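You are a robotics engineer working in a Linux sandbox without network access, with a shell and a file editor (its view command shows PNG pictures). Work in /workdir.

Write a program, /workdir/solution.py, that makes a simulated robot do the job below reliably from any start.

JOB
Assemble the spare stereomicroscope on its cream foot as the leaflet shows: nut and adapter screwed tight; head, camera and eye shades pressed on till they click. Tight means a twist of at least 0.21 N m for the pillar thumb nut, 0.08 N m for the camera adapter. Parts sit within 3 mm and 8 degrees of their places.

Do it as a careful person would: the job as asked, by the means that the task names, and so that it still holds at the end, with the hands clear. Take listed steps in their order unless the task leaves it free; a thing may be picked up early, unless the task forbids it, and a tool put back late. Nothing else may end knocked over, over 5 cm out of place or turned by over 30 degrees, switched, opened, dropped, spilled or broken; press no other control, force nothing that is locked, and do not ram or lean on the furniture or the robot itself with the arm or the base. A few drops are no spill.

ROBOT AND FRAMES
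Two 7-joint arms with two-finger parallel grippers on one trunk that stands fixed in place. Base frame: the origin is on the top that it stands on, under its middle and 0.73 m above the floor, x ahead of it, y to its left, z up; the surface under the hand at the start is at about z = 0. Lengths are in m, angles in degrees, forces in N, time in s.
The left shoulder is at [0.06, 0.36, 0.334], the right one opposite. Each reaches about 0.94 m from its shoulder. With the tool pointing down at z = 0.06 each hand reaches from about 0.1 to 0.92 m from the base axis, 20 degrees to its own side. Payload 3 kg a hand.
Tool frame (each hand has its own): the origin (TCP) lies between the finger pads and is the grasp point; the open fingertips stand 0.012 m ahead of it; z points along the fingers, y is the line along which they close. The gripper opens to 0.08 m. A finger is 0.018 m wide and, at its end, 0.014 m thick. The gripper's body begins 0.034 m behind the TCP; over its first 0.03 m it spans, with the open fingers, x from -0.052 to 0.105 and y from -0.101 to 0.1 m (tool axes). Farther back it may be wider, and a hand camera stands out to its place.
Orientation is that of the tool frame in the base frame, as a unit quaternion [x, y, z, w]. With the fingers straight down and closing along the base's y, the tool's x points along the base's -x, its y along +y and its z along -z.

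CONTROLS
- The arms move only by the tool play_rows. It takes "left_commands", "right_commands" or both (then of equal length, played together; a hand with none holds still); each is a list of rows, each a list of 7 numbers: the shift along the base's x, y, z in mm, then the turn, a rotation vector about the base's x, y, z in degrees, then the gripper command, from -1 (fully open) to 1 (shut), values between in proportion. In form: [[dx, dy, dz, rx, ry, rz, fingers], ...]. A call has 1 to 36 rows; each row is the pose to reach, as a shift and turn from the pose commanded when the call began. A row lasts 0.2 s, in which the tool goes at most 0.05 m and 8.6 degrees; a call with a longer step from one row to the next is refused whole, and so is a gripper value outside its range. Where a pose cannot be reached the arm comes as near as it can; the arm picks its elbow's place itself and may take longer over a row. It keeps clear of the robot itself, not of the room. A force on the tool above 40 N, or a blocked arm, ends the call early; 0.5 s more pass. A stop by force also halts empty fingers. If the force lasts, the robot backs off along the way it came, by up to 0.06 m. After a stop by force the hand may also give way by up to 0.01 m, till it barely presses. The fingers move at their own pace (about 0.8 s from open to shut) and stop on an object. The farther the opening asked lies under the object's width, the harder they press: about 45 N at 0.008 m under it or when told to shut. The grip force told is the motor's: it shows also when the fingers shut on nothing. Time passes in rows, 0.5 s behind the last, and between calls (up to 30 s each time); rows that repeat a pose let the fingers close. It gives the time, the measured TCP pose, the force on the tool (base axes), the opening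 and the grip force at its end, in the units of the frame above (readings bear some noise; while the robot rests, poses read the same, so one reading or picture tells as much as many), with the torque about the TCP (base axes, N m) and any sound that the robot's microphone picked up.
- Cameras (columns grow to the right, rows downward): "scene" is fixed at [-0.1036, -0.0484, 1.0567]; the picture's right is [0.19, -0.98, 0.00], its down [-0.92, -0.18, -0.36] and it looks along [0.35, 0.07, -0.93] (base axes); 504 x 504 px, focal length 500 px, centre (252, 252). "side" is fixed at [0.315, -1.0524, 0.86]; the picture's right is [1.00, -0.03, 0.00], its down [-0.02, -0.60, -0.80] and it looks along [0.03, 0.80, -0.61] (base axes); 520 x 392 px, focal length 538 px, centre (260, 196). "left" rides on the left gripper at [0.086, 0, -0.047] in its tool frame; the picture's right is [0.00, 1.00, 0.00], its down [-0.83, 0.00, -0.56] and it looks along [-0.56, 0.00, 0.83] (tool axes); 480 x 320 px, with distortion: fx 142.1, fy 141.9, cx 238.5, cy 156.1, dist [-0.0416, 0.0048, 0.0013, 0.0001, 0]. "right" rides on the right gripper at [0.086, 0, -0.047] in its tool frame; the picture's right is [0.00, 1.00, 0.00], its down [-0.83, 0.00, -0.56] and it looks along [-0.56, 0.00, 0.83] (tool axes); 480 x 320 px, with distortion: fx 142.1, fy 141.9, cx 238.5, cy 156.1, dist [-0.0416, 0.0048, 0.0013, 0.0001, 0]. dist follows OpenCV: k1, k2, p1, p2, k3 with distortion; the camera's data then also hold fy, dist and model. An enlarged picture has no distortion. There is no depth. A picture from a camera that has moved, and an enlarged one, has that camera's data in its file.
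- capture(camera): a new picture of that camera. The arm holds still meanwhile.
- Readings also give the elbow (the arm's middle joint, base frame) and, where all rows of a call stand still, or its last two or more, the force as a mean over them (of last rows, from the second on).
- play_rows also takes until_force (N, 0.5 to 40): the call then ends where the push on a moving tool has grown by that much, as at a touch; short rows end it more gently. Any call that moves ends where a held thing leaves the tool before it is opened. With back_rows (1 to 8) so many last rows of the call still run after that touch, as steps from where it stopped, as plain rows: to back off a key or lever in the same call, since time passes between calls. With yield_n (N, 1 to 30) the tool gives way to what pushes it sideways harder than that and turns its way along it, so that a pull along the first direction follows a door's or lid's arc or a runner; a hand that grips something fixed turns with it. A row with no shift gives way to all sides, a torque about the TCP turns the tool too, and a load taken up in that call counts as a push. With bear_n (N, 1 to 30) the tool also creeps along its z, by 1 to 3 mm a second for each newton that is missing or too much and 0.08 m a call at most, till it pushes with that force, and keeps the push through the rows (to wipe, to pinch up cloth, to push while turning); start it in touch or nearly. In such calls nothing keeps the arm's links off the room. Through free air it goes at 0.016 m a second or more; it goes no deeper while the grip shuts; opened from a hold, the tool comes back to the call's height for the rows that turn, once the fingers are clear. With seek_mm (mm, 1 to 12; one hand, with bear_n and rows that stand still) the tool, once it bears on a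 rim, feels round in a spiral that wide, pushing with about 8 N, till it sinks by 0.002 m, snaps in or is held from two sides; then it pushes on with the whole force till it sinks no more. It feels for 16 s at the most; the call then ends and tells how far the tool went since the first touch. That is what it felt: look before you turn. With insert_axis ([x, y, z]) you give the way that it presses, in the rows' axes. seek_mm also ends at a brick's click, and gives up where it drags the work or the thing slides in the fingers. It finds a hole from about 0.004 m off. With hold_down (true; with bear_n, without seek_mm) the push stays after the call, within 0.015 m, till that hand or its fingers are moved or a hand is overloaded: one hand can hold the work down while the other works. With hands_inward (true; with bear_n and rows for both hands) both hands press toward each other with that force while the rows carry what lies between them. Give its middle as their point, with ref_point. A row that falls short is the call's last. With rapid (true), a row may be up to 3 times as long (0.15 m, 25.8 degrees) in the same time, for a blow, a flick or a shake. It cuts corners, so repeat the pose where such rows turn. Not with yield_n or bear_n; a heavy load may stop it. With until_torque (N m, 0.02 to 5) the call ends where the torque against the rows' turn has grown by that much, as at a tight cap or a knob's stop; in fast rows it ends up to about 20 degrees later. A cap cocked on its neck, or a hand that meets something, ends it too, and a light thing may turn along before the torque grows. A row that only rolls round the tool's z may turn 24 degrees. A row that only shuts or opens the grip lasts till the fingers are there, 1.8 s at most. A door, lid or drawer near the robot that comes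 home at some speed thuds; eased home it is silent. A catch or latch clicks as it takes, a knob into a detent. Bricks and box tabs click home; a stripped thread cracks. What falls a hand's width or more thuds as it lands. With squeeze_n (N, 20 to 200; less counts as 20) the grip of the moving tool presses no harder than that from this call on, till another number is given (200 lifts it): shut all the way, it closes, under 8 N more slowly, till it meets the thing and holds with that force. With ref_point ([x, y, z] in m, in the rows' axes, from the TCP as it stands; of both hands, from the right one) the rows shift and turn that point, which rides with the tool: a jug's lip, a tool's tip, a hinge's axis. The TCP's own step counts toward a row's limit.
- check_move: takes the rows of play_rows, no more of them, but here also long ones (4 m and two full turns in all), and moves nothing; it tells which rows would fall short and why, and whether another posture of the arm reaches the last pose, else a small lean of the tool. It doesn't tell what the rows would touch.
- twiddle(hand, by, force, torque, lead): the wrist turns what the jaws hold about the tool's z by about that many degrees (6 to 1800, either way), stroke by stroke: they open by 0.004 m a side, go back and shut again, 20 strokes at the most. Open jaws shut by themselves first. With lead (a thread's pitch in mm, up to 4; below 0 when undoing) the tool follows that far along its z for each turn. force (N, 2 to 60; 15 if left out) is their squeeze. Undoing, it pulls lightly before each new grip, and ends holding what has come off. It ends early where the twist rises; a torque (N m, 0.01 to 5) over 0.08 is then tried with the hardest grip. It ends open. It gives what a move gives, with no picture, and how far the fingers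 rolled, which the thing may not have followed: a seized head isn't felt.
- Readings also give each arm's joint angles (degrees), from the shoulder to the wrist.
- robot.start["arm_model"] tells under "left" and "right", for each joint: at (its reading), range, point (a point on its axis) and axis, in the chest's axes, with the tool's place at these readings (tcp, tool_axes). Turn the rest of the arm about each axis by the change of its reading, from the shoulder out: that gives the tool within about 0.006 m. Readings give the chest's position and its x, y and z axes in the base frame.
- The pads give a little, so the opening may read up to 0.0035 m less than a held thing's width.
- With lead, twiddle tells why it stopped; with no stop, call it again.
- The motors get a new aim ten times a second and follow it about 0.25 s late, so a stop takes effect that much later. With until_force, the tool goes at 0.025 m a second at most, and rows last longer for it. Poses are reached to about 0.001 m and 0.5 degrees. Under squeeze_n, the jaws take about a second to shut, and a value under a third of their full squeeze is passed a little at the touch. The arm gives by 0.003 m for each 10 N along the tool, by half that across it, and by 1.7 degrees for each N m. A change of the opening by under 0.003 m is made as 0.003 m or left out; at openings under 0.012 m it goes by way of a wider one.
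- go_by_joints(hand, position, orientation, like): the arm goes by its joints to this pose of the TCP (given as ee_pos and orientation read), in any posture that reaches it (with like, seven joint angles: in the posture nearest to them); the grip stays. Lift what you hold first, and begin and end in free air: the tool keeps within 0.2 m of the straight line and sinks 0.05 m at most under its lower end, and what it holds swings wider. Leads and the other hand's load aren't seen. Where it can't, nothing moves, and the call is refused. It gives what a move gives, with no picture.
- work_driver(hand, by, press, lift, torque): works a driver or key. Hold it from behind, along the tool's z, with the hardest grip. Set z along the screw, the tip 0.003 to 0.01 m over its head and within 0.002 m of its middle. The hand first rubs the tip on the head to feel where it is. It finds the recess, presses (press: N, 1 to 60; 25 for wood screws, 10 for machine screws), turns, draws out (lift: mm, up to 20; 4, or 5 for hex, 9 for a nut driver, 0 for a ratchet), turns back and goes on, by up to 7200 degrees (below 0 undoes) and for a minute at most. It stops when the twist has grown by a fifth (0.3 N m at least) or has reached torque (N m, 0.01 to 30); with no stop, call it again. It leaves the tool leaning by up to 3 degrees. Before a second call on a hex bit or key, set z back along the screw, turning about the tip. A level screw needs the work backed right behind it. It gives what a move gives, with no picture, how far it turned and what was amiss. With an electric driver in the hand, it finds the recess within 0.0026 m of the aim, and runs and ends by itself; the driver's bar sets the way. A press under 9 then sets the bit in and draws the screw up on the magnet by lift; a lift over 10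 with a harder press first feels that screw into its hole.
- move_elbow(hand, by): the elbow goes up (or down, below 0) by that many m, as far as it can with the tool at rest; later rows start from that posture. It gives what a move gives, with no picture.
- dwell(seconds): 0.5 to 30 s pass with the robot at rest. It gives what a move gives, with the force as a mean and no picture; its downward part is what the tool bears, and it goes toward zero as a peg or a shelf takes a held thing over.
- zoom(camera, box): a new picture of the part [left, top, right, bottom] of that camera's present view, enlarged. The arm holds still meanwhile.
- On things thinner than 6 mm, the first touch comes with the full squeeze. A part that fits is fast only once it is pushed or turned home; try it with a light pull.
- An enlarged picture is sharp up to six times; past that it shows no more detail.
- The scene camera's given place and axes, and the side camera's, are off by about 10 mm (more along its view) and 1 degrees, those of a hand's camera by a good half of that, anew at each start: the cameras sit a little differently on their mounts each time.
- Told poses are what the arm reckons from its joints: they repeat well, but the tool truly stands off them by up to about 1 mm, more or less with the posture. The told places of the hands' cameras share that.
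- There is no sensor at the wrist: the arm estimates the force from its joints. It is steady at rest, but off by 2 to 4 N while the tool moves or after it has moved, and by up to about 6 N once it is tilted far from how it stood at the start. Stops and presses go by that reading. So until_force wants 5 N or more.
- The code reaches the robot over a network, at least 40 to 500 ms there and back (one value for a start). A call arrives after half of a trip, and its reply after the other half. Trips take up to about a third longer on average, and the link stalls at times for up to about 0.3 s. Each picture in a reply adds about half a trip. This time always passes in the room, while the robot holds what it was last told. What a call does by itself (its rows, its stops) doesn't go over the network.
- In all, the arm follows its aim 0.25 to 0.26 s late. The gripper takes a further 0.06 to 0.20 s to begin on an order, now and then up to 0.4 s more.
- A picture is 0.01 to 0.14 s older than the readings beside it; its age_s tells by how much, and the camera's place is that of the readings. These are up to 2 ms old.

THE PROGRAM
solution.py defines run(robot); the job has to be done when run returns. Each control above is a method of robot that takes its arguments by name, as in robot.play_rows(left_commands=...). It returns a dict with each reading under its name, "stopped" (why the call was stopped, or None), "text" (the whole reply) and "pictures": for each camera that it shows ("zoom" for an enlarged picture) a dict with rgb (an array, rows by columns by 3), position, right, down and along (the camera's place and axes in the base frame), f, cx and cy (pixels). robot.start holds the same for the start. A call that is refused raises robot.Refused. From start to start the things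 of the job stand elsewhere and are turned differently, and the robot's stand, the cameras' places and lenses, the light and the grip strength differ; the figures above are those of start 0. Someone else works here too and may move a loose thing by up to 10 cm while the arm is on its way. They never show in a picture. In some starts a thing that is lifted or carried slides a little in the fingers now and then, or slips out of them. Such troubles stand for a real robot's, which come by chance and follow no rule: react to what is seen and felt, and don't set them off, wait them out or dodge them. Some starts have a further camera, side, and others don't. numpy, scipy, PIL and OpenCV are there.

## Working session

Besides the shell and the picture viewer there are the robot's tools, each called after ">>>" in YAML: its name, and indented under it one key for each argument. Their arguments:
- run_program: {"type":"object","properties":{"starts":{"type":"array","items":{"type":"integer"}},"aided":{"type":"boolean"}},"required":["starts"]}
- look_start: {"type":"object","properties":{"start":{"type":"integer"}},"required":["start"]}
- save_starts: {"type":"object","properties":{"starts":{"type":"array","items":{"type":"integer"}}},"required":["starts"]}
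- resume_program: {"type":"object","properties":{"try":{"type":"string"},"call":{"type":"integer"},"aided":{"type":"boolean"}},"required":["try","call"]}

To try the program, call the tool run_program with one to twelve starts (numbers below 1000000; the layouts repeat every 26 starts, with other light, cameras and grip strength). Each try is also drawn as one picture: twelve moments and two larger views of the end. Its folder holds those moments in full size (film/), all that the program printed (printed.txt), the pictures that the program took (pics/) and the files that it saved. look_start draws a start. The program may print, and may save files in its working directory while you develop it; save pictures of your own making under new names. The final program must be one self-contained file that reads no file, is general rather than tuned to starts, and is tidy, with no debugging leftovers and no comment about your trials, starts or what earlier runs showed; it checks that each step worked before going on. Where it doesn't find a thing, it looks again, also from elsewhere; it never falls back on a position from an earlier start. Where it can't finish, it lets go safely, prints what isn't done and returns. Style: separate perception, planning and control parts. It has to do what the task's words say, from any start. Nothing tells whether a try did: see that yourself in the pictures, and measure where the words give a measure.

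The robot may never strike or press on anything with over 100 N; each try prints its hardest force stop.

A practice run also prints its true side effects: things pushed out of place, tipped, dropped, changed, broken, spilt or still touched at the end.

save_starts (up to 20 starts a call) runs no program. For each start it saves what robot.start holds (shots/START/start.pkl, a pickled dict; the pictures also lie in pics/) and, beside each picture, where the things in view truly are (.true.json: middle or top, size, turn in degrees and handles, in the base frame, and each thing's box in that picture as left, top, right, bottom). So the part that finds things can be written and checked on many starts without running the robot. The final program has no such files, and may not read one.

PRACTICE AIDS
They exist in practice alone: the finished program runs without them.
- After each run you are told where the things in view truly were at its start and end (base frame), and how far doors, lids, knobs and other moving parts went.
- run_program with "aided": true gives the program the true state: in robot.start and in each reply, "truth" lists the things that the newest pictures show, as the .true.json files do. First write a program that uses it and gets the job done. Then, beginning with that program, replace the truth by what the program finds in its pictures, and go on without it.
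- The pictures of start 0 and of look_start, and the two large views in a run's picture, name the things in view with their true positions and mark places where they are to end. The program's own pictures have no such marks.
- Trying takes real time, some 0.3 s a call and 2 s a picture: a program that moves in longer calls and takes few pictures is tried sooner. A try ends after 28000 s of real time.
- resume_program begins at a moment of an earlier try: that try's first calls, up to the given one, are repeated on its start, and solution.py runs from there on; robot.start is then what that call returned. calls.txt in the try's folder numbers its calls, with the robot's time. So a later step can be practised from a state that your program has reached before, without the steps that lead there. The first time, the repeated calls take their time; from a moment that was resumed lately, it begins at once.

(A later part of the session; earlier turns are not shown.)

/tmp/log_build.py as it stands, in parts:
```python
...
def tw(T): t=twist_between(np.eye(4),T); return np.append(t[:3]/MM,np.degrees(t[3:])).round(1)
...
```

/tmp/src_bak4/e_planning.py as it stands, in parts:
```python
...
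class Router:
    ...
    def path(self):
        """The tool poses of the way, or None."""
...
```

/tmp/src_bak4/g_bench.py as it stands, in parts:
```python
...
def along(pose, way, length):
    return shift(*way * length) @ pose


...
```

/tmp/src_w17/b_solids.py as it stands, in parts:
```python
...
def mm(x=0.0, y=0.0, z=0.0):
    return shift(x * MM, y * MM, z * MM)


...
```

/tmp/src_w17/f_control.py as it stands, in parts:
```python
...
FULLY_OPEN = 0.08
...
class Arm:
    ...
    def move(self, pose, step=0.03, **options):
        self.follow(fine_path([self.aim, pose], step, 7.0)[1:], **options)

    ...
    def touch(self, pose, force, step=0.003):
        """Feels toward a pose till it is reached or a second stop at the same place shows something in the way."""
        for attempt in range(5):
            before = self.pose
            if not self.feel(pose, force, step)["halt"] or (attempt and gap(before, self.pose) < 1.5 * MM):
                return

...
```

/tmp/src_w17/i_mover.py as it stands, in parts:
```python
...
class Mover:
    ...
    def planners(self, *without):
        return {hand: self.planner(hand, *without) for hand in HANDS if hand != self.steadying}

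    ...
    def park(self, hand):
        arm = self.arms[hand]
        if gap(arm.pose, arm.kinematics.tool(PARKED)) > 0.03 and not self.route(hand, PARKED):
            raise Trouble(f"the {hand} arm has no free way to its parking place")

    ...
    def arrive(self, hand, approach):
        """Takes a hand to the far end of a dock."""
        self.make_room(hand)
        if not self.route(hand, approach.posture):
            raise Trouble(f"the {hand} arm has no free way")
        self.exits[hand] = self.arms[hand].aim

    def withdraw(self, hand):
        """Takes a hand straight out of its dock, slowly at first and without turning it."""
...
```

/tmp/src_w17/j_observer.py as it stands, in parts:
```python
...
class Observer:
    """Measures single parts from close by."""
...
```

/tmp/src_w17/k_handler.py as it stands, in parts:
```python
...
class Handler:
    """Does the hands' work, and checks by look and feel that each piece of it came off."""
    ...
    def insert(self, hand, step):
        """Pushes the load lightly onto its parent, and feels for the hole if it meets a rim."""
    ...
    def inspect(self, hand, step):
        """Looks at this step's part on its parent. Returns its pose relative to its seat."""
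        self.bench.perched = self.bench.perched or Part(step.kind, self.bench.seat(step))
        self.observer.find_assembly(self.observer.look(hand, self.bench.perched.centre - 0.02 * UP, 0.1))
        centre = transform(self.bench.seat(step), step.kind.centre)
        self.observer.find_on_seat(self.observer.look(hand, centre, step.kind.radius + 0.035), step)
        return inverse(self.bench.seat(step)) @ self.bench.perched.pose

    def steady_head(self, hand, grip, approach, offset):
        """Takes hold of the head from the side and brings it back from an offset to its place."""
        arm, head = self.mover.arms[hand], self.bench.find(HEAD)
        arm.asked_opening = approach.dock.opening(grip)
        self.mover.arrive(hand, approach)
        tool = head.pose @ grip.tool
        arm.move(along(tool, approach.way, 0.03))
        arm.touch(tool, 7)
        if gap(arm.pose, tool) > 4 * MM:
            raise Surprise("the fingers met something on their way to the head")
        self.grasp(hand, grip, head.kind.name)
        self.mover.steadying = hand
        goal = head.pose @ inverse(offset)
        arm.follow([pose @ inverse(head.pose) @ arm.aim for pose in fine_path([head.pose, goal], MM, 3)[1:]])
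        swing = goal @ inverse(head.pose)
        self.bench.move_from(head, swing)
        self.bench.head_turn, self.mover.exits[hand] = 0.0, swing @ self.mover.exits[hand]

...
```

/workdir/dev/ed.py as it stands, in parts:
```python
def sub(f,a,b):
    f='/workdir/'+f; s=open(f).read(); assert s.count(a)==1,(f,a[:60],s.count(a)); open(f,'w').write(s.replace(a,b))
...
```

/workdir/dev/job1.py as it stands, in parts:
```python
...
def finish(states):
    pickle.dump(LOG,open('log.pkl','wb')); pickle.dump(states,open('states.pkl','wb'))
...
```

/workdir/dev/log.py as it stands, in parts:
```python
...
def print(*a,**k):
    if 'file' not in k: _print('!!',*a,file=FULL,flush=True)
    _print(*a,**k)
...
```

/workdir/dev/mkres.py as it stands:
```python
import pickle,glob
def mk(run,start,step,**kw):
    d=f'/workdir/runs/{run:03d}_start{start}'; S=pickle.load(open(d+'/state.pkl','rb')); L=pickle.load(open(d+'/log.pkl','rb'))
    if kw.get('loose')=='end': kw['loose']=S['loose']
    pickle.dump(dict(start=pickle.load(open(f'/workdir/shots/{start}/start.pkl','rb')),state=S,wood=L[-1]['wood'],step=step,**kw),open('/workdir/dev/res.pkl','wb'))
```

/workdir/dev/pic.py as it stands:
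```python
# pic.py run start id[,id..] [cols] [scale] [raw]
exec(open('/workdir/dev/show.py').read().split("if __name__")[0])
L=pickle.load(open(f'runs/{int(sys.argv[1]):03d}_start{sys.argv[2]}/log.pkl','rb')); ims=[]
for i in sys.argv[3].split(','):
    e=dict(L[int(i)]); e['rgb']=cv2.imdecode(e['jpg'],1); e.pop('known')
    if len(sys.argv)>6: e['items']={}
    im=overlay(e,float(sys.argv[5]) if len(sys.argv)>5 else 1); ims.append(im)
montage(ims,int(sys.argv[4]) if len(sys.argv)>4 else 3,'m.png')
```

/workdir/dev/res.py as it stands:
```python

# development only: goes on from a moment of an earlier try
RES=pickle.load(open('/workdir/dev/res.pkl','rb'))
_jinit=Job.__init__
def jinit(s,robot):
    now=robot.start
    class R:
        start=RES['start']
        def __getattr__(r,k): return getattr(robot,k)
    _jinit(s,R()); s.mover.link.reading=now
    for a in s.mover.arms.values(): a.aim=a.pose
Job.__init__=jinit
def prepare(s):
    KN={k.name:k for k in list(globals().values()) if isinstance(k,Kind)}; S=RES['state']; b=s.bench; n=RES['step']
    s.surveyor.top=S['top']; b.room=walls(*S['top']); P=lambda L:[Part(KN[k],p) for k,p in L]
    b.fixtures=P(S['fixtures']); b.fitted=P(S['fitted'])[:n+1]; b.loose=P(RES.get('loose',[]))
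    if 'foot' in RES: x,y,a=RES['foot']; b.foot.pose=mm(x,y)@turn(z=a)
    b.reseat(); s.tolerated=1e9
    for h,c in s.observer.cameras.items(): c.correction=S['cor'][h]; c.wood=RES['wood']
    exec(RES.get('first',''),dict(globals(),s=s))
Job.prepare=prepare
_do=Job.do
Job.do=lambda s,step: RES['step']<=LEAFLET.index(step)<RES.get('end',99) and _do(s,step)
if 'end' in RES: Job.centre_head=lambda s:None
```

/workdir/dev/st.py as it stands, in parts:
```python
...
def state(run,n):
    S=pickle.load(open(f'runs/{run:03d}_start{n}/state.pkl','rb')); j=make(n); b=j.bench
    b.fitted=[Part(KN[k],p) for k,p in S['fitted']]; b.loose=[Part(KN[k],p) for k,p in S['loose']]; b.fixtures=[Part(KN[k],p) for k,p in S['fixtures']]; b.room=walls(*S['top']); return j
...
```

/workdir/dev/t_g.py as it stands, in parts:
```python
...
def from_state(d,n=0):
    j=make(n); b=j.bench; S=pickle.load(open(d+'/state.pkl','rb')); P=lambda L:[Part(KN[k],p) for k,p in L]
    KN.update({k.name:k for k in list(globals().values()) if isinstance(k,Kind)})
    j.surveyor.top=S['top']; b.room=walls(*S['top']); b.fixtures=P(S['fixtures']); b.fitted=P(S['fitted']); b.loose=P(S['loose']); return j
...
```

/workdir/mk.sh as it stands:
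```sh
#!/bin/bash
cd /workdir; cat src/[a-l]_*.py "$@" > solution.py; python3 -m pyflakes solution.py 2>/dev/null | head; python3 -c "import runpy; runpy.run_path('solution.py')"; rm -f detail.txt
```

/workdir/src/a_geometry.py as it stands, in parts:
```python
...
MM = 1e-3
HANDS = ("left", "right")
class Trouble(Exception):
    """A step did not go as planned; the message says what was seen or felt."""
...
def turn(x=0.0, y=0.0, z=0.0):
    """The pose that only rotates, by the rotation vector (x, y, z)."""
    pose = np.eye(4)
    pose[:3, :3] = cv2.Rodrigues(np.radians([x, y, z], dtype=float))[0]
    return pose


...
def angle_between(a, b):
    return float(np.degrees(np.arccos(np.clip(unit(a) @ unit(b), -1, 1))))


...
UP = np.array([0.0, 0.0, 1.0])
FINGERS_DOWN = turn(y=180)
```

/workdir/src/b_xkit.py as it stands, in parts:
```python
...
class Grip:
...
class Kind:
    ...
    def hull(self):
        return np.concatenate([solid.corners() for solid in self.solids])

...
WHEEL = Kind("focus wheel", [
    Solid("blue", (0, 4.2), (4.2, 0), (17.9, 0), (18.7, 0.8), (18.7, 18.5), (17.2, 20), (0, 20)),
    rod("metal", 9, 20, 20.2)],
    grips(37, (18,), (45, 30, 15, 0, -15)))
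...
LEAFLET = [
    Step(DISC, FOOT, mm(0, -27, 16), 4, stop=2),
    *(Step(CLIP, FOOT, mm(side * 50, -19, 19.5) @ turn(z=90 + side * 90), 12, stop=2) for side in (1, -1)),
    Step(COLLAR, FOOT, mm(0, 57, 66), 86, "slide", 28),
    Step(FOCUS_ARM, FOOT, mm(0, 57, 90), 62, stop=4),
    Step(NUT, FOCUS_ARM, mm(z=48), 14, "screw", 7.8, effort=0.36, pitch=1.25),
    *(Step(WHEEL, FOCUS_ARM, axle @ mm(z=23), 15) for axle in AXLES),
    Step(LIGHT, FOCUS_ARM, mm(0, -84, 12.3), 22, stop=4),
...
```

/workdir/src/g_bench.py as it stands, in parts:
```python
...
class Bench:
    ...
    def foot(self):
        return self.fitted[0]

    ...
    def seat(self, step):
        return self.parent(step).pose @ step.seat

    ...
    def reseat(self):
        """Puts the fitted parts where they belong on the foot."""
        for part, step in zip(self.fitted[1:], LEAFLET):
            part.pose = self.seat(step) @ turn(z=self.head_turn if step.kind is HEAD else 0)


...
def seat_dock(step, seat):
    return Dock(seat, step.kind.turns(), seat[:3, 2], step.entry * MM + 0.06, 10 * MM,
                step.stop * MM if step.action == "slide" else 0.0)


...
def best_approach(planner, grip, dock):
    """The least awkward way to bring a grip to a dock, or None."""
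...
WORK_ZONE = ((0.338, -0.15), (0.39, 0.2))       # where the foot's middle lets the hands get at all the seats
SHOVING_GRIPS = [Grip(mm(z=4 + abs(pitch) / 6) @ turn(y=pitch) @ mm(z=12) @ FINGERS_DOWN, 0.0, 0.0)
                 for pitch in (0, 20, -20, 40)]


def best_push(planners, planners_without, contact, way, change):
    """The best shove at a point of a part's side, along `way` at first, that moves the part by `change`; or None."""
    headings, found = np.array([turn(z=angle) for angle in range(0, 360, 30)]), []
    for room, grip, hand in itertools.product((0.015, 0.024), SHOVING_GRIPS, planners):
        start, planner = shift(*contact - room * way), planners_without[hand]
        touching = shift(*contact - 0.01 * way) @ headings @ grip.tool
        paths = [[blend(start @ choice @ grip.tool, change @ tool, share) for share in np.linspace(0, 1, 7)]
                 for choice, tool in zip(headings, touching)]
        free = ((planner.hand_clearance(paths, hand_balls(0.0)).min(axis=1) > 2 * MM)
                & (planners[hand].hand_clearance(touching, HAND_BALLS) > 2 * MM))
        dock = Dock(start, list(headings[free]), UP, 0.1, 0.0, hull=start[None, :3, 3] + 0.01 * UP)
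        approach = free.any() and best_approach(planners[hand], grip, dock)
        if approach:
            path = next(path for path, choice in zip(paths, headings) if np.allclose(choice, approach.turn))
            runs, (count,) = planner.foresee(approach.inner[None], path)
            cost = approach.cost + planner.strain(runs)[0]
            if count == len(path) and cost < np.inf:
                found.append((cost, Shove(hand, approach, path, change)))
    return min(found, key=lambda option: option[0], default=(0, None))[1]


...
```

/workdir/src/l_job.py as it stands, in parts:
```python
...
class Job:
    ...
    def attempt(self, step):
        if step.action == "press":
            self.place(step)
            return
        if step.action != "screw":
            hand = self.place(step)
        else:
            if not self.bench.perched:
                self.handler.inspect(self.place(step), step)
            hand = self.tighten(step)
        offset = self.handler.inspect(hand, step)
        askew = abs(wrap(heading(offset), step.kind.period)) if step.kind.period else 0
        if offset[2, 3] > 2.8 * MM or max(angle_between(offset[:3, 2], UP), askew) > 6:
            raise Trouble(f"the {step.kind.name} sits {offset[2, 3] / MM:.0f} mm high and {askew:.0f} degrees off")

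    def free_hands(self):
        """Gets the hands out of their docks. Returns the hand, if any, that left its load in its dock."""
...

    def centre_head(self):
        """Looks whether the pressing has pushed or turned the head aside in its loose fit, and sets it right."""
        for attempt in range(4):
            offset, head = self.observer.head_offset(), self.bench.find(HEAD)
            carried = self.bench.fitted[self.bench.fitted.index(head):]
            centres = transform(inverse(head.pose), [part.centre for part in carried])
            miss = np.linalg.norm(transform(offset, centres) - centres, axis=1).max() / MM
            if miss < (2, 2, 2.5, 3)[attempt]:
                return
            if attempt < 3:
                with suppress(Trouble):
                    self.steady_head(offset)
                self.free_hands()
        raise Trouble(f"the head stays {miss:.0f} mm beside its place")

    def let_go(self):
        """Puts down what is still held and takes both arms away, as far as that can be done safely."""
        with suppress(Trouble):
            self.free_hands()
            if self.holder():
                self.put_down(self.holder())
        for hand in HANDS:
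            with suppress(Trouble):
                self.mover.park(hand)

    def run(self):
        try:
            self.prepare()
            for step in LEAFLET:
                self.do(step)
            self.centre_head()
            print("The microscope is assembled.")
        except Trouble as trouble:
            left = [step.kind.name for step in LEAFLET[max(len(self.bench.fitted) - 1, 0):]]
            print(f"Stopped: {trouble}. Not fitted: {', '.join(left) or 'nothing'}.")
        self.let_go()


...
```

```bash
cd /workdir && export OMP_NUM_THREADS=1 OPENBLAS_NUM_THREADS=1 && for k in "stop collar" "focus arm"; do grep -h "ON SEAT $k" runs/07[5-9]*/detail.txt runs/08*/detail.txt | sed 's/.*\[//; s/\]//' | awk '{a=$6<0?-$6:$6; if(a>m)m=a; n++} END{print n, m}'; done
python3 - <<'EOF'
import sys; sys.path.insert(0,'dev')
from ed import *
sub('src/b_xkit.py','axle @ mm(z=23), 15)','axle @ mm(z=22), 16)')
sub('src/l_job.py','if offset[2, 3] > 2.8 * MM or max(angle_between(offset[:3, 2], UP), askew) > 6:','if offset[2, 3] > 2.8 * MM or angle_between(offset[:3, 2], UP) > 6 or askew > 4.5:')
sub('src/g_bench.py','''SHOVING_GRIPS = [Grip(mm(z=4 + abs(pitch) / 6) @ turn(y=pitch) @ mm(z=12) @ FINGERS_DOWN, 0.0, 0.0)
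                 for pitch in (0, 20, -20, 40)]
''','''

def fingertips(height):
    """Poses of shut fingers that end so many mm above a frame."""
    return [Grip(mm(z=height + abs(pitch) / 6) @ turn(y=pitch) @ mm(z=12) @ FINGERS_DOWN, 0.0, 0.0)
            for pitch in (0, 20, -20, 40)]


def poking_options(planners, step, seat):
    """The ways to lay shut fingers on the outer face of a wheel: cost, hand, grip and approach."""
    for (hand, planner), grip in itertools.product(planners.items(), fingertips(step.kind.hull[:, 2].max() / MM)):
        approach = best_approach(planner, grip, replace(seat_dock(step, seat), gape=0.0))
        if approach:
            yield approach.cost, hand, grip, approach
''')
sub('src/g_bench.py','(0.015, 0.024), SHOVING_GRIPS, planners)','(0.015, 0.024), fingertips(4), planners)')
sub('src/k_handler.py','''    def steady_head(self, hand''','''    def push_home(self, hand, grip, approach, step):
        """Looks at the perched part, and pushes it onto its seat with shut fingers if it stands off. Tells whether
        it was on its seat."""
        arm = self.mover.arms[hand]
        arm.asked_opening = 0.0
        self.mover.arrive(hand, approach)
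        height = self.inspect(hand, step)[2, 3]
        if height > 1.8 * MM:
            tool = self.bench.seat(step) @ approach.turn @ grip.tool
            arm.move(along(tool, approach.way, height + 0.01))
            arm.touch(tool, 6, MM)
        self.mover.withdraw(hand)
        return height <= 1.8 * MM

    def steady_head(self, hand''')
sub('src/l_job.py','''    def centre_head(self):''','''    def home_wheel(self, wheel, step):
        """Looks whether the later work has shaken a wheel out along its axle, and pushes it back. Tells whether it
        was seen on its seat in the end."""
        options = sorted(poking_options(self.mover.planners(wheel), step, self.bench.seat(step)), key=lambda o: o[0])
        home, troubles = False, 0
        for _ in range(4):
            if home or troubles == len(options):
                break
            self.bench.perched = wheel
            try:
                home = self.handler.push_home(*options[troubles][1:], step)
            except Trouble as trouble:
                print(f"{step.kind.name}: {trouble}")
                troubles += 1
                self.free_hands()
        self.bench.perched = None
        self.bench.reseat()
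        return home

    def centre_head(self):''')
sub('src/l_job.py','''    def let_go(self):''','''    def finish(self):
        """Sets right what the later steps have moved of the parts that sit loosely."""
        homes = [self.home_wheel(part, step) for part, step in zip(self.bench.fitted[1:], LEAFLET) if step.kind is WHEEL]
        self.centre_head()
        if not all(homes):
            raise Trouble("a focus wheel was not seen on its seat at the end")

    def let_go(self):''')
sub('src/l_job.py','''            self.centre_head()
            print("The''','''            self.finish()
            print("The''')
EOF
grep -n "SHOVING_GRIPS" src/*.py dev/*.py | head; grep -n "asked_opening" src/*.py; sed -n '/^SHOVE_LENGTH/,/^def best_push/p' src/g_bench.py
```

```text
40 0.7
34 0.9
dev/swv.py:10:        for room, grip, hand in itertools.product((0.024,), SHOVING_GRIPS[:3], planners):
src/f_control.py:32:        self.asked_opening = FULLY_OPEN
src/f_control.py:57:        fingers = 1 - 2 * self.asked_opening / FULLY_OPEN
src/f_control.py:119:        self.aim, self.asked_opening = self.pose, self.opening
src/f_control.py:123:        self.asked_opening = min(opening, FULLY_OPEN)
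src/f_control.py:127:        self.asked_opening = 0.0
src/i_mover.py:60:        balls = hand_balls(max(arm.opening, arm.asked_opening))
src/k_handler.py:28:        arm.asked_opening = approach.dock.opening(grip)
src/k_handler.py:42:        opening = arm.asked_opening
src/k_handler.py:84:        arm.asked_opening = 0.0
src/k_handler.py:93:        arm.asked_opening = FULLY_OPEN
src/k_handler.py:169:        arm.asked_opening = 0.0
src/k_handler.py:182:        arm.asked_opening = approach.dock.opening(grip)
src/k_handler.py:207:        centred, opening, tight = arm.aim, arm.asked_opening, False
SHOVE_LENGTH, SWIVEL = 0.07, 20.0
WORK_ZONE = ((0.338, -0.15), (0.39, 0.2))       # where the foot's middle lets the hands get at all the seats


def fingertips(height):
    """Poses of shut fingers that end so many mm above a frame."""
    return [Grip(mm(z=height + abs(pitch) / 6) @ turn(y=pitch) @ mm(z=12) @ FINGERS_DOWN, 0.0, 0.0)
            for pitch in (0, 20, -20, 40)]


def poking_options(planners, step, seat):
    """The ways to lay shut fingers on the outer face of a wheel: cost, hand, grip and approach."""
    for (hand, planner), grip in itertools.product(planners.items(), fingertips(step.kind.hull[:, 2].max() / MM)):
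        approach = best_approach(planner, grip, replace(seat_dock(step, seat), gape=0.0))
        if approach:
            yield approach.cost, hand, grip, approach


def best_push(planners, planners_without, contact, way, change):
```

```bash
cd /workdir && export OMP_NUM_THREADS=1 OPENBLAS_NUM_THREADS=1 && python3 - <<'EOF'
import sys; sys.path.insert(0,'dev')
from ed import *
sub('src/k_handler.py','''        self.mover.withdraw(hand)
        return height <= 1.8 * MM
''','''        self.mover.withdraw(hand)
        arm.asked_opening = FULLY_OPEN
        return home
''')
sub('src/k_handler.py','''        if height > 1.8 * MM:
''','''        home = height < 1.8 * MM
        if not home:
''')
EOF
cat >> dev/t_g.py <<'EOF'
if A and A[0]=='poke':
    seen=set()
    def fos(s,v,step):
        w=s.bench.perched
        w.pose=s.bench.seat(step)@mm(z=0 if w in seen else 4); seen.add(w)
    Observer.find_on_seat=fos; Observer.find_assembly=lambda *a:None
    _ph=Handler.push_home
    def ph(s,h,g,a,st): OUT.append(f'{h[0]}{a.cost:.0f}'); return _ph(s,h,g,a,st)
    Handler.push_home=ph
    for d in sorted(glob.glob('runs/079_*')+glob.glob('runs/08[02]_*')+glob.glob('runs/075_*'))[int(A[1])::2]:
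        if not os.path.exists(d+'/state.pkl'): continue
        j=from_state(d); b=j.bench
        if len(b.fitted)<19: continue
        OUT.clear(); t=time.time()
        r=[j.home_wheel(p,s) for p,s in zip(b.fitted[1:],LEAFLET) if s.kind is WHEEL]
        for h in HANDS: j.mover.park(h)
        print(d[5:],tw(b.foot.pose)[[0,1,5]],r,*OUT,round(time.time()-t),flush=True)
EOF
(python3 dev/t_g.py poke 0 > /tmp/w0.txt 2>&1 & python3 dev/t_g.py poke 1 > /tmp/w1.txt 2>&1; wait); cat /tmp/w0.txt /tmp/w1.txt | cut -c1-150
```

```text
075_start108 [269.6 -22.8  97.3] [np.True_, np.True_] l1 l1 r1 r1 2
075_start114 [295.4 -71.5 -89.1] [np.True_, np.True_] r0 r0 r0 r0 2
075_start118 [318.7 204.7  88.4] [np.True_, np.True_] l0 l0 l0 l0 2
079_start143 [338.6  94.6 -90. ] [np.True_, np.True_] l0 l0 l0 l0 1
079_start145 [370.3 -16.9 -75.4] [np.True_, np.True_] r0 r0 r0 r0 2
079_start147 [341.1 -50.4 -88.7] [np.True_, np.True_] r0 r0 r0 r0 2
079_start149 [341.7 -45.2 -89. ] [np.True_, np.True_] r0 r0 r0 r0 1
079_start151 [341.2 -58.1 -89.3] [np.True_, np.True_] r0 r0 r0 r0 2
080_start39 [339.1  96.3 -89.2] [np.True_, np.True_] l0 l0 l0 l0 1
080_start41 [371.3 -16.7 -75.1] [np.True_, np.True_] r0 r0 r0 r0 2
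080_start46 [349.2 184.8  96.3] [np.True_, np.True_] l0 l0 l0 l0 2
082_start45 [342.7 -46.2 -89.6] [np.True_, np.True_] r0 r0 r0 r0 2
082_start49 [326.6 -13.7 -87.8] [np.True_, np.True_] r0 r0 r0 r0 2
082_start51 [340.2 139.8 -90.1] [np.True_, np.True_] l0 l0 l0 l0 2
075_start111 [385.  157.7 -88. ] [np.True_, np.True_] l0 l0 l0 l0 1
075_start117 [338.9  95.9 -89.8] [np.True_, np.True_] l0 l0 l0 l0 1
075_start125 [340.3 -58.6 -88.8] [np.True_, np.True_] r0 r0 r0 r0 2
079_start146 [311.4  -7.5  90.7] [np.True_, np.True_] l1 l1 r1 r1 4
079_start150 [374.  175.7  93.9] [np.True_, np.True_] l0 l0 l0 l0 2
079_start152 [359.9 -48.8 -89.5] [np.True_, np.True_] r0 r0 r0 r0 2
080_start38 [373.4 128.1 -84.1] [np.True_, np.True_] l0 l0 l0 l0 2
080_start40 [316.1 206.7  85.6] [np.True_, np.True_] l0 l0 l0 l0 2
080_start42 [311.5  -6.4  90.6] [np.True_, np.True_] l1 l1 r1 r1 4
080_start47 [339.9 -59.6 -89.3] [np.True_, np.True_] r0 r0 r0 r0 2
082_start44 [329.6 166.3 -86.1] [np.True_, np.True_] l0 l0 l0 l0 2
082_start48 [323.9 -59.6 -87.2] [np.True_, np.True_] r0 r0 r0 r0 2
082_start50 [336.9  90.6 -92.5] [np.True_, np.True_] l0 l0 l0 l0 2
082_start52 [366.9 106.  -87.4] [np.True_, np.True_] l0 l0 l0 l0 1
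```

```bash
cd /workdir && export OMP_NUM_THREADS=1 OPENBLAS_NUM_THREADS=1 && tail -2 runs/084_start43/calls.txt && python3 -c "
import sys; sys.path.insert(0,'dev')
from mkres import mk
mk(84,43,9,loose='end',end=9)" && ./mk.sh dev/log.py dev/res.py
```

```text
758 1626.2 s play_rows
759 1627.3 s go_by_joints
```

>>> resume_program:
  try: "084_start43"
  call: 759

```text
start 43: the program ran to its end; ended at 1784 s after 59 calls; force stops 5, the hardest at 40 N; side effects: none; picture: runs/086_start43/film.png
truly, at the start (base frame, m): microscope foot middle [0.341, -0.05, 0.076], turned -89.0 degrees; stage disc middle [0.192, 0.027, 0.005], turned 95.0 degrees; stage clip middle [0.117, 0.018, 0.009], turned 120.0 degrees; stage clip middle [0.295, 0.184, 0.009], turned -137.0 degrees; stop collar middle [0.347, 0.085, 0.012], turned -147.0 degrees; focus arm middle [0.369, 0.282, 0.024], turned -87.0 degrees; blue focus wheel middle [0.282, 0.116, 0.01], turned 136.0 degrees; blue focus wheel middle [0.082, 0.176, 0.01], turned -162.0 degrees; yellow-banded light ring middle [0.192, -0.118, 0.018], turned -51.0 degrees; zoom objective middle [0.253, -0.472, 0.044], turned -161.0 degrees; ribbed zoom ring middle [0.22, -0.353, 0.01], turned 21.0 degrees; eyepiece middle [0.201, -0.039, 0.025], turned -21.0 degrees; eyepiece middle [0.394, -0.28, 0.025], turned 19.0 degrees; pillar thumb nut middle [0.225, 0.254, 0.01], turned -76.0 degrees; binocular head middle [0.296, -0.246, 0.035], turned -74.0 degrees; camera adapter middle [0.409, -0.169, 0.015], turned 84.0 degrees
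truly, at the end (base frame, m): microscope foot middle [0.359, 0.022, 0.076], turned -109.0 degrees; stage disc middle [0.334, 0.032, 0.021], turned 152.0 degrees; stage clip middle [0.353, 0.063, 0.029], turned -109.0 degrees; stage clip middle [0.329, -0.005, 0.029], turned 72.0 degrees; stop collar middle [0.413, 0.004, 0.078], turned 72.0 degrees; focus arm middle [0.367, 0.019, 0.114], turned -108.0 degrees; blue focus wheel middle [0.401, -0.033, 0.116], turned -143.0 degrees; blue focus wheel middle [0.684, 0.358, 0.01], turned -65.0 degrees; yellow-banded light ring middle [0.32, 0.021, 0.142], turned -100.0 degrees; zoom objective middle [0.253, -0.472, 0.044], turned -161.0 degrees; ribbed zoom ring middle [0.22, -0.353, 0.01], turned 21.0 degrees; eyepiece middle [0.121, -0.088, 0.025], turned -21.0 degrees; eyepiece middle [0.394, -0.28, 0.025], turned 19.0 degrees; pillar thumb nut middle [0.413, 0.004, 0.147], turned 63.0 degrees; binocular head middle [0.401, 0.259, 0.035], turned -75.0 degrees; camera adapter middle [0.409, -0.169, 0.015], turned 84.0 degrees
focus wheel: the microscope is not where it was
focus wheel: the microscope is not where it was
focus wheel: the microscope is not where it was
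focus wheel: the microscope is not where it was
focus wheel: the focus wheel is not to be seen on its seat
focus wheel: the focus wheel is not to be seen on its seat
focus wheel: the focus wheel is not to be seen on its seat
focus wheel: the focus wheel is not to be seen on its seat
Stopped: a focus wheel was not seen on its seat at the end. Not fitted: zoom objective, zoom ring, binocular head, camera adapter, camera, eyepiece, eyepiece, eye shade, eye shade.
calls 59 t 1783.9 cpu 9
```

```bash
cd /workdir && export OMP_NUM_THREADS=1 OPENBLAS_NUM_THREADS=1 && cut -c1-170 runs/086_start43/detail.txt | head -30; python3 dev/pic.py 86 43 0,1,2,3,4,5 3 1
```

```text
    v0 find_assembly assembly [-0.3  0.   0.1 -0.  -0.  -0. ] 0.1 
    v0 find_assembly assembly [ 2.2  6.9  0.   0.  -0.  -3.5] 0.14 
!! focus wheel: the microscope is not where it was
    v1 find_assembly assembly [-0.5  0.3  0.  -0.  -0.   0. ] 0.11 
    v1 find_assembly assembly [ 7.6  0.9 -0.  -0.  -0.  -0.9] 0.14 
!! focus wheel: the microscope is not where it was
    v2 find_assembly assembly [ 0.2 -0.5  0.   0.  -0.  -0. ] 0.17 
    v2 find_assembly assembly [-8.7  4.1 -0.1 -0.  -0.  -5.1] 0.19 
!! focus wheel: the microscope is not where it was
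    v3 find_assembly assembly [ 0.1 -0.3  0.1  0.  -0.  -0. ] 0.15 
    v3 find_assembly assembly [ 5.   8.8  0.   0.   0.  -3.5] 0.19 
!! focus wheel: the microscope is not where it was
    v4 find_assembly assembly [-0.1  0.5  0.  -0.  -0.   0. ] 0.09 
    v4 find_assembly assembly [-2.9  9.7  0.  -0.  -0.  -4.6] 0.21 
    v5 find_fitted focus arm [-0.1  0.6  0.  -0.   0.  -0.3] 0.15 
    v5 find_on_seat focus wheel [ 0.   0.1  0.2 -0.1  0.   0. ] 0.09 
    v5 bears_out focus wheel [ 0. -0.  0.  0. -0. -0.] 0.09 col 0.18
!! focus wheel: the focus wheel is not to be seen on its seat
    v6 find_assembly assembly [-0.7  1.  -0.  -0.  -0.  -0. ] 0.2 
    v6 find_assembly assembly [ 0.6  2.9 -0.1  0.  -0.  -7.8] 0.35 
    v7 find_fitted focus arm [-0.3  0.6 -0.1  0.1 -0.  -0.8] 0.46 
    v7 find_on_seat focus wheel [ 0.   0.1  1.4 -0.2  0.1  0. ] 0.09 
    v7 bears_out focus wheel [ 0.1  0.   0.  -0.   0.  -0.1] 0.09 col 0.22
!! focus wheel: the focus wheel is not to be seen on its seat
  ROUTE left True [  30.    3.  -10.  159.  117.   47. -197.] [  36.    3.  -16.  159.  117.   47. -197.]
    v8 find_assembly assembly [ 0.1 -0.3 -0.  -0.  -0.  -0. ] 0.32 
    v8 find_assembly assembly [ 1.4  0.1  0.  -0.  -0.  -3.4] 0.44 
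    v9 find_fitted focus arm [-0.7 -0.3 -0.6 -0.2  0.  -0.5] 0.46 
    v9 find_on_seat focus wheel [ 0.1  0.1  0.3 -0.1  0.1  0. ] 0.12 
    v9 bears_out focus wheel [ 0. -0.  0. -0.  0.  0.] 0.12 col 0.23
```

View /workdir/m.png

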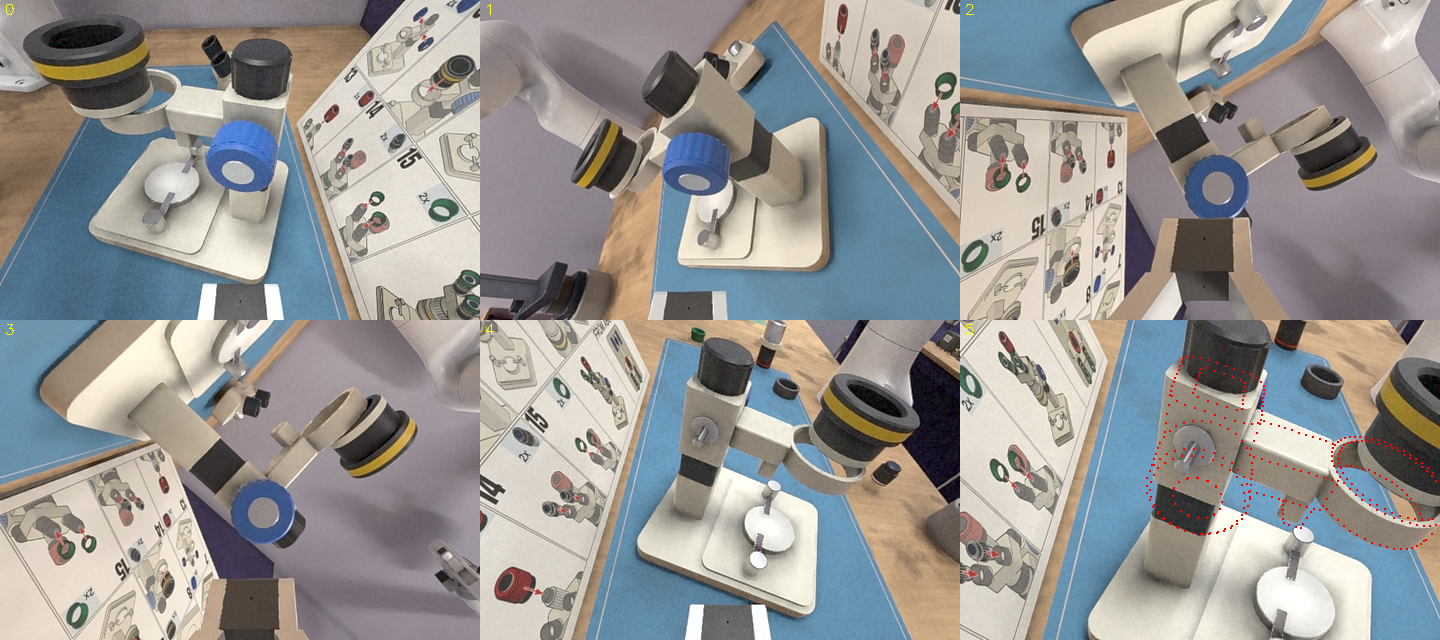

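View /workdir/runs/086_start43/film.png

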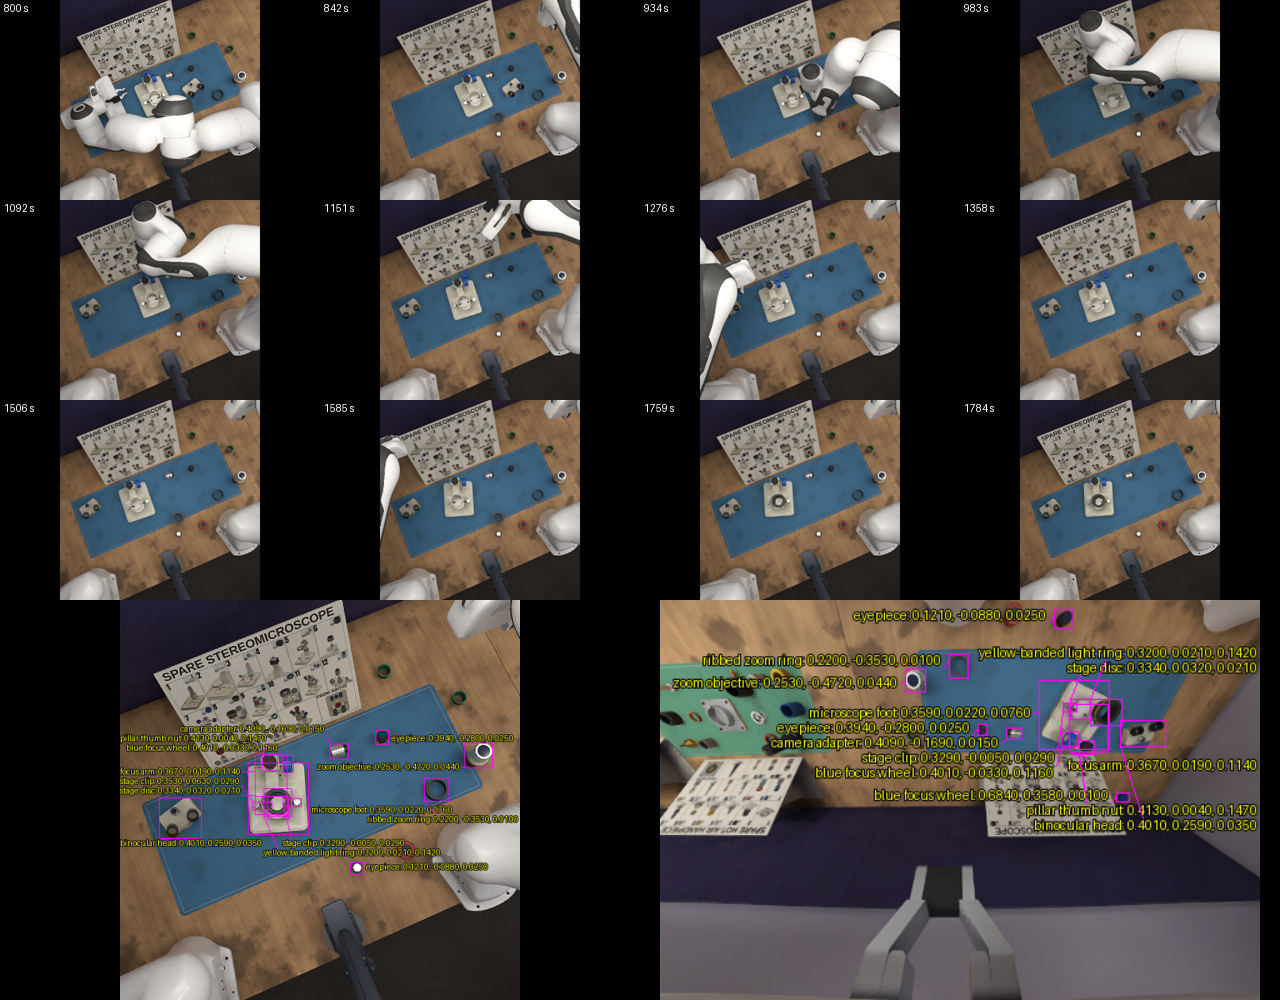

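```bash
cd /workdir && wc -l src/*.py && cat mk.sh && diff <(cat src/[a-l]_*.py) /tmp/final_v4.py | head -250
```

```text
   103 src/a_geometry.py
   132 src/b_solids.py
   209 src/b_xkit.py
   314 src/c_vision.py
   163 src/c_wsurvey.py
    95 src/d_kinematics.py
   325 src/e_planning.py
   133 src/f_control.py
   406 src/g_bench.py
   124 src/h_eyes.py
   114 src/i_mover.py
   344 src/j_observer.py
   220 src/k_handler.py
   404 src/l_job.py
  3086 total
#!/bin/bash
cd /workdir; cat src/[a-l]_*.py "$@" > solution.py; python3 -m pyflakes solution.py 2>/dev/null | head; python3 -c "import runpy; runpy.run_path('solution.py')"; rm -f detail.txt
428c428
<     *(Step(WHEEL, FOCUS_ARM, axle @ mm(z=22), 16) for axle in AXLES),
---
>     *(Step(WHEEL, FOCUS_ARM, axle @ mm(z=23), 15) for axle in AXLES),
1776,1789c1776,1777
< 
< 
< def fingertips(height):
<     """Poses of shut fingers that end so many mm above a frame."""
<     return [Grip(mm(z=height + abs(pitch) / 6) @ turn(y=pitch) @ mm(z=12) @ FINGERS_DOWN, 0.0, 0.0)
<             for pitch in (0, 20, -20, 40)]
< 
< 
< def poking_options(planners, step, seat):
<     """The ways to lay shut fingers on the outer face of a wheel: cost, hand, grip and approach."""
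<     for (hand, planner), grip in itertools.product(planners.items(), fingertips(step.kind.hull[:, 2].max() / MM)):
<         approach = best_approach(planner, grip, replace(seat_dock(step, seat), gape=0.0))
<         if approach:
<             yield approach.cost, hand, grip, approach
---
> SHOVING_GRIPS = [Grip(mm(z=4 + abs(pitch) / 6) @ turn(y=pitch) @ mm(z=12) @ FINGERS_DOWN, 0.0, 0.0)
>                  for pitch in (0, 20, -20, 40)]
1795c1783
<     for room, grip, hand in itertools.product((0.015, 0.024), fingertips(4), planners):
---
>     for room, grip, hand in itertools.product((0.015, 0.024), SHOVING_GRIPS, planners):
2627,2642d2614
<     def push_home(self, hand, grip, approach, step):
<         """Looks at the perched part, and pushes it onto its seat with shut fingers if it stands off. Tells whether
<         it was on its seat."""
<         arm = self.mover.arms[hand]
<         arm.asked_opening = 0.0
<         self.mover.arrive(hand, approach)
<         height = self.inspect(hand, step)[2, 3]
<         home = height < 1.8 * MM
<         if not home:
<             tool = self.bench.seat(step) @ approach.turn @ grip.tool
<             arm.move(along(tool, approach.way, height + 0.01))
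<             arm.touch(tool, 6, MM)
<         self.mover.withdraw(hand)
<         arm.asked_opening = FULLY_OPEN
<         return home
< 
2960c2932
<         if offset[2, 3] > 2.8 * MM or angle_between(offset[:3, 2], UP) > 6 or askew > 4.5:
---
>         if offset[2, 3] > 2.8 * MM or max(angle_between(offset[:3, 2], UP), askew) > 6:
3021,3039d2992
<     def home_wheel(self, wheel, step):
<         """Looks whether the later work has shaken a wheel out along its axle, and pushes it back. Tells whether it
<         was seen on its seat in the end."""
<         options = sorted(poking_options(self.mover.planners(wheel), step, self.bench.seat(step)), key=lambda o: o[0])
<         home, troubles = False, 0
<         for _ in range(4):
<             if home or troubles == len(options):
<                 break
<             self.bench.perched = wheel
<             try:
<                 home = self.handler.push_home(*options[troubles][1:], step)
<             except Trouble as trouble:
<                 print(f"{step.kind.name}: {trouble}")
<                 troubles += 1
<                 self.free_hands()
<         self.bench.perched = None
<         self.bench.reseat()
<         return home
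< 
3055,3061d3007
<     def finish(self):
<         """Sets right what the later steps have moved of the parts that sit loosely."""
<         homes = [self.home_wheel(part, step) for part, step in zip(self.bench.fitted[1:], LEAFLET) if step.kind is WHEEL]
<         self.centre_head()
<         if not all(homes):
<             raise Trouble("a focus wheel was not seen on its seat at the end")
< 
3077c3023
<             self.finish()
---
>             self.centre_head()
```

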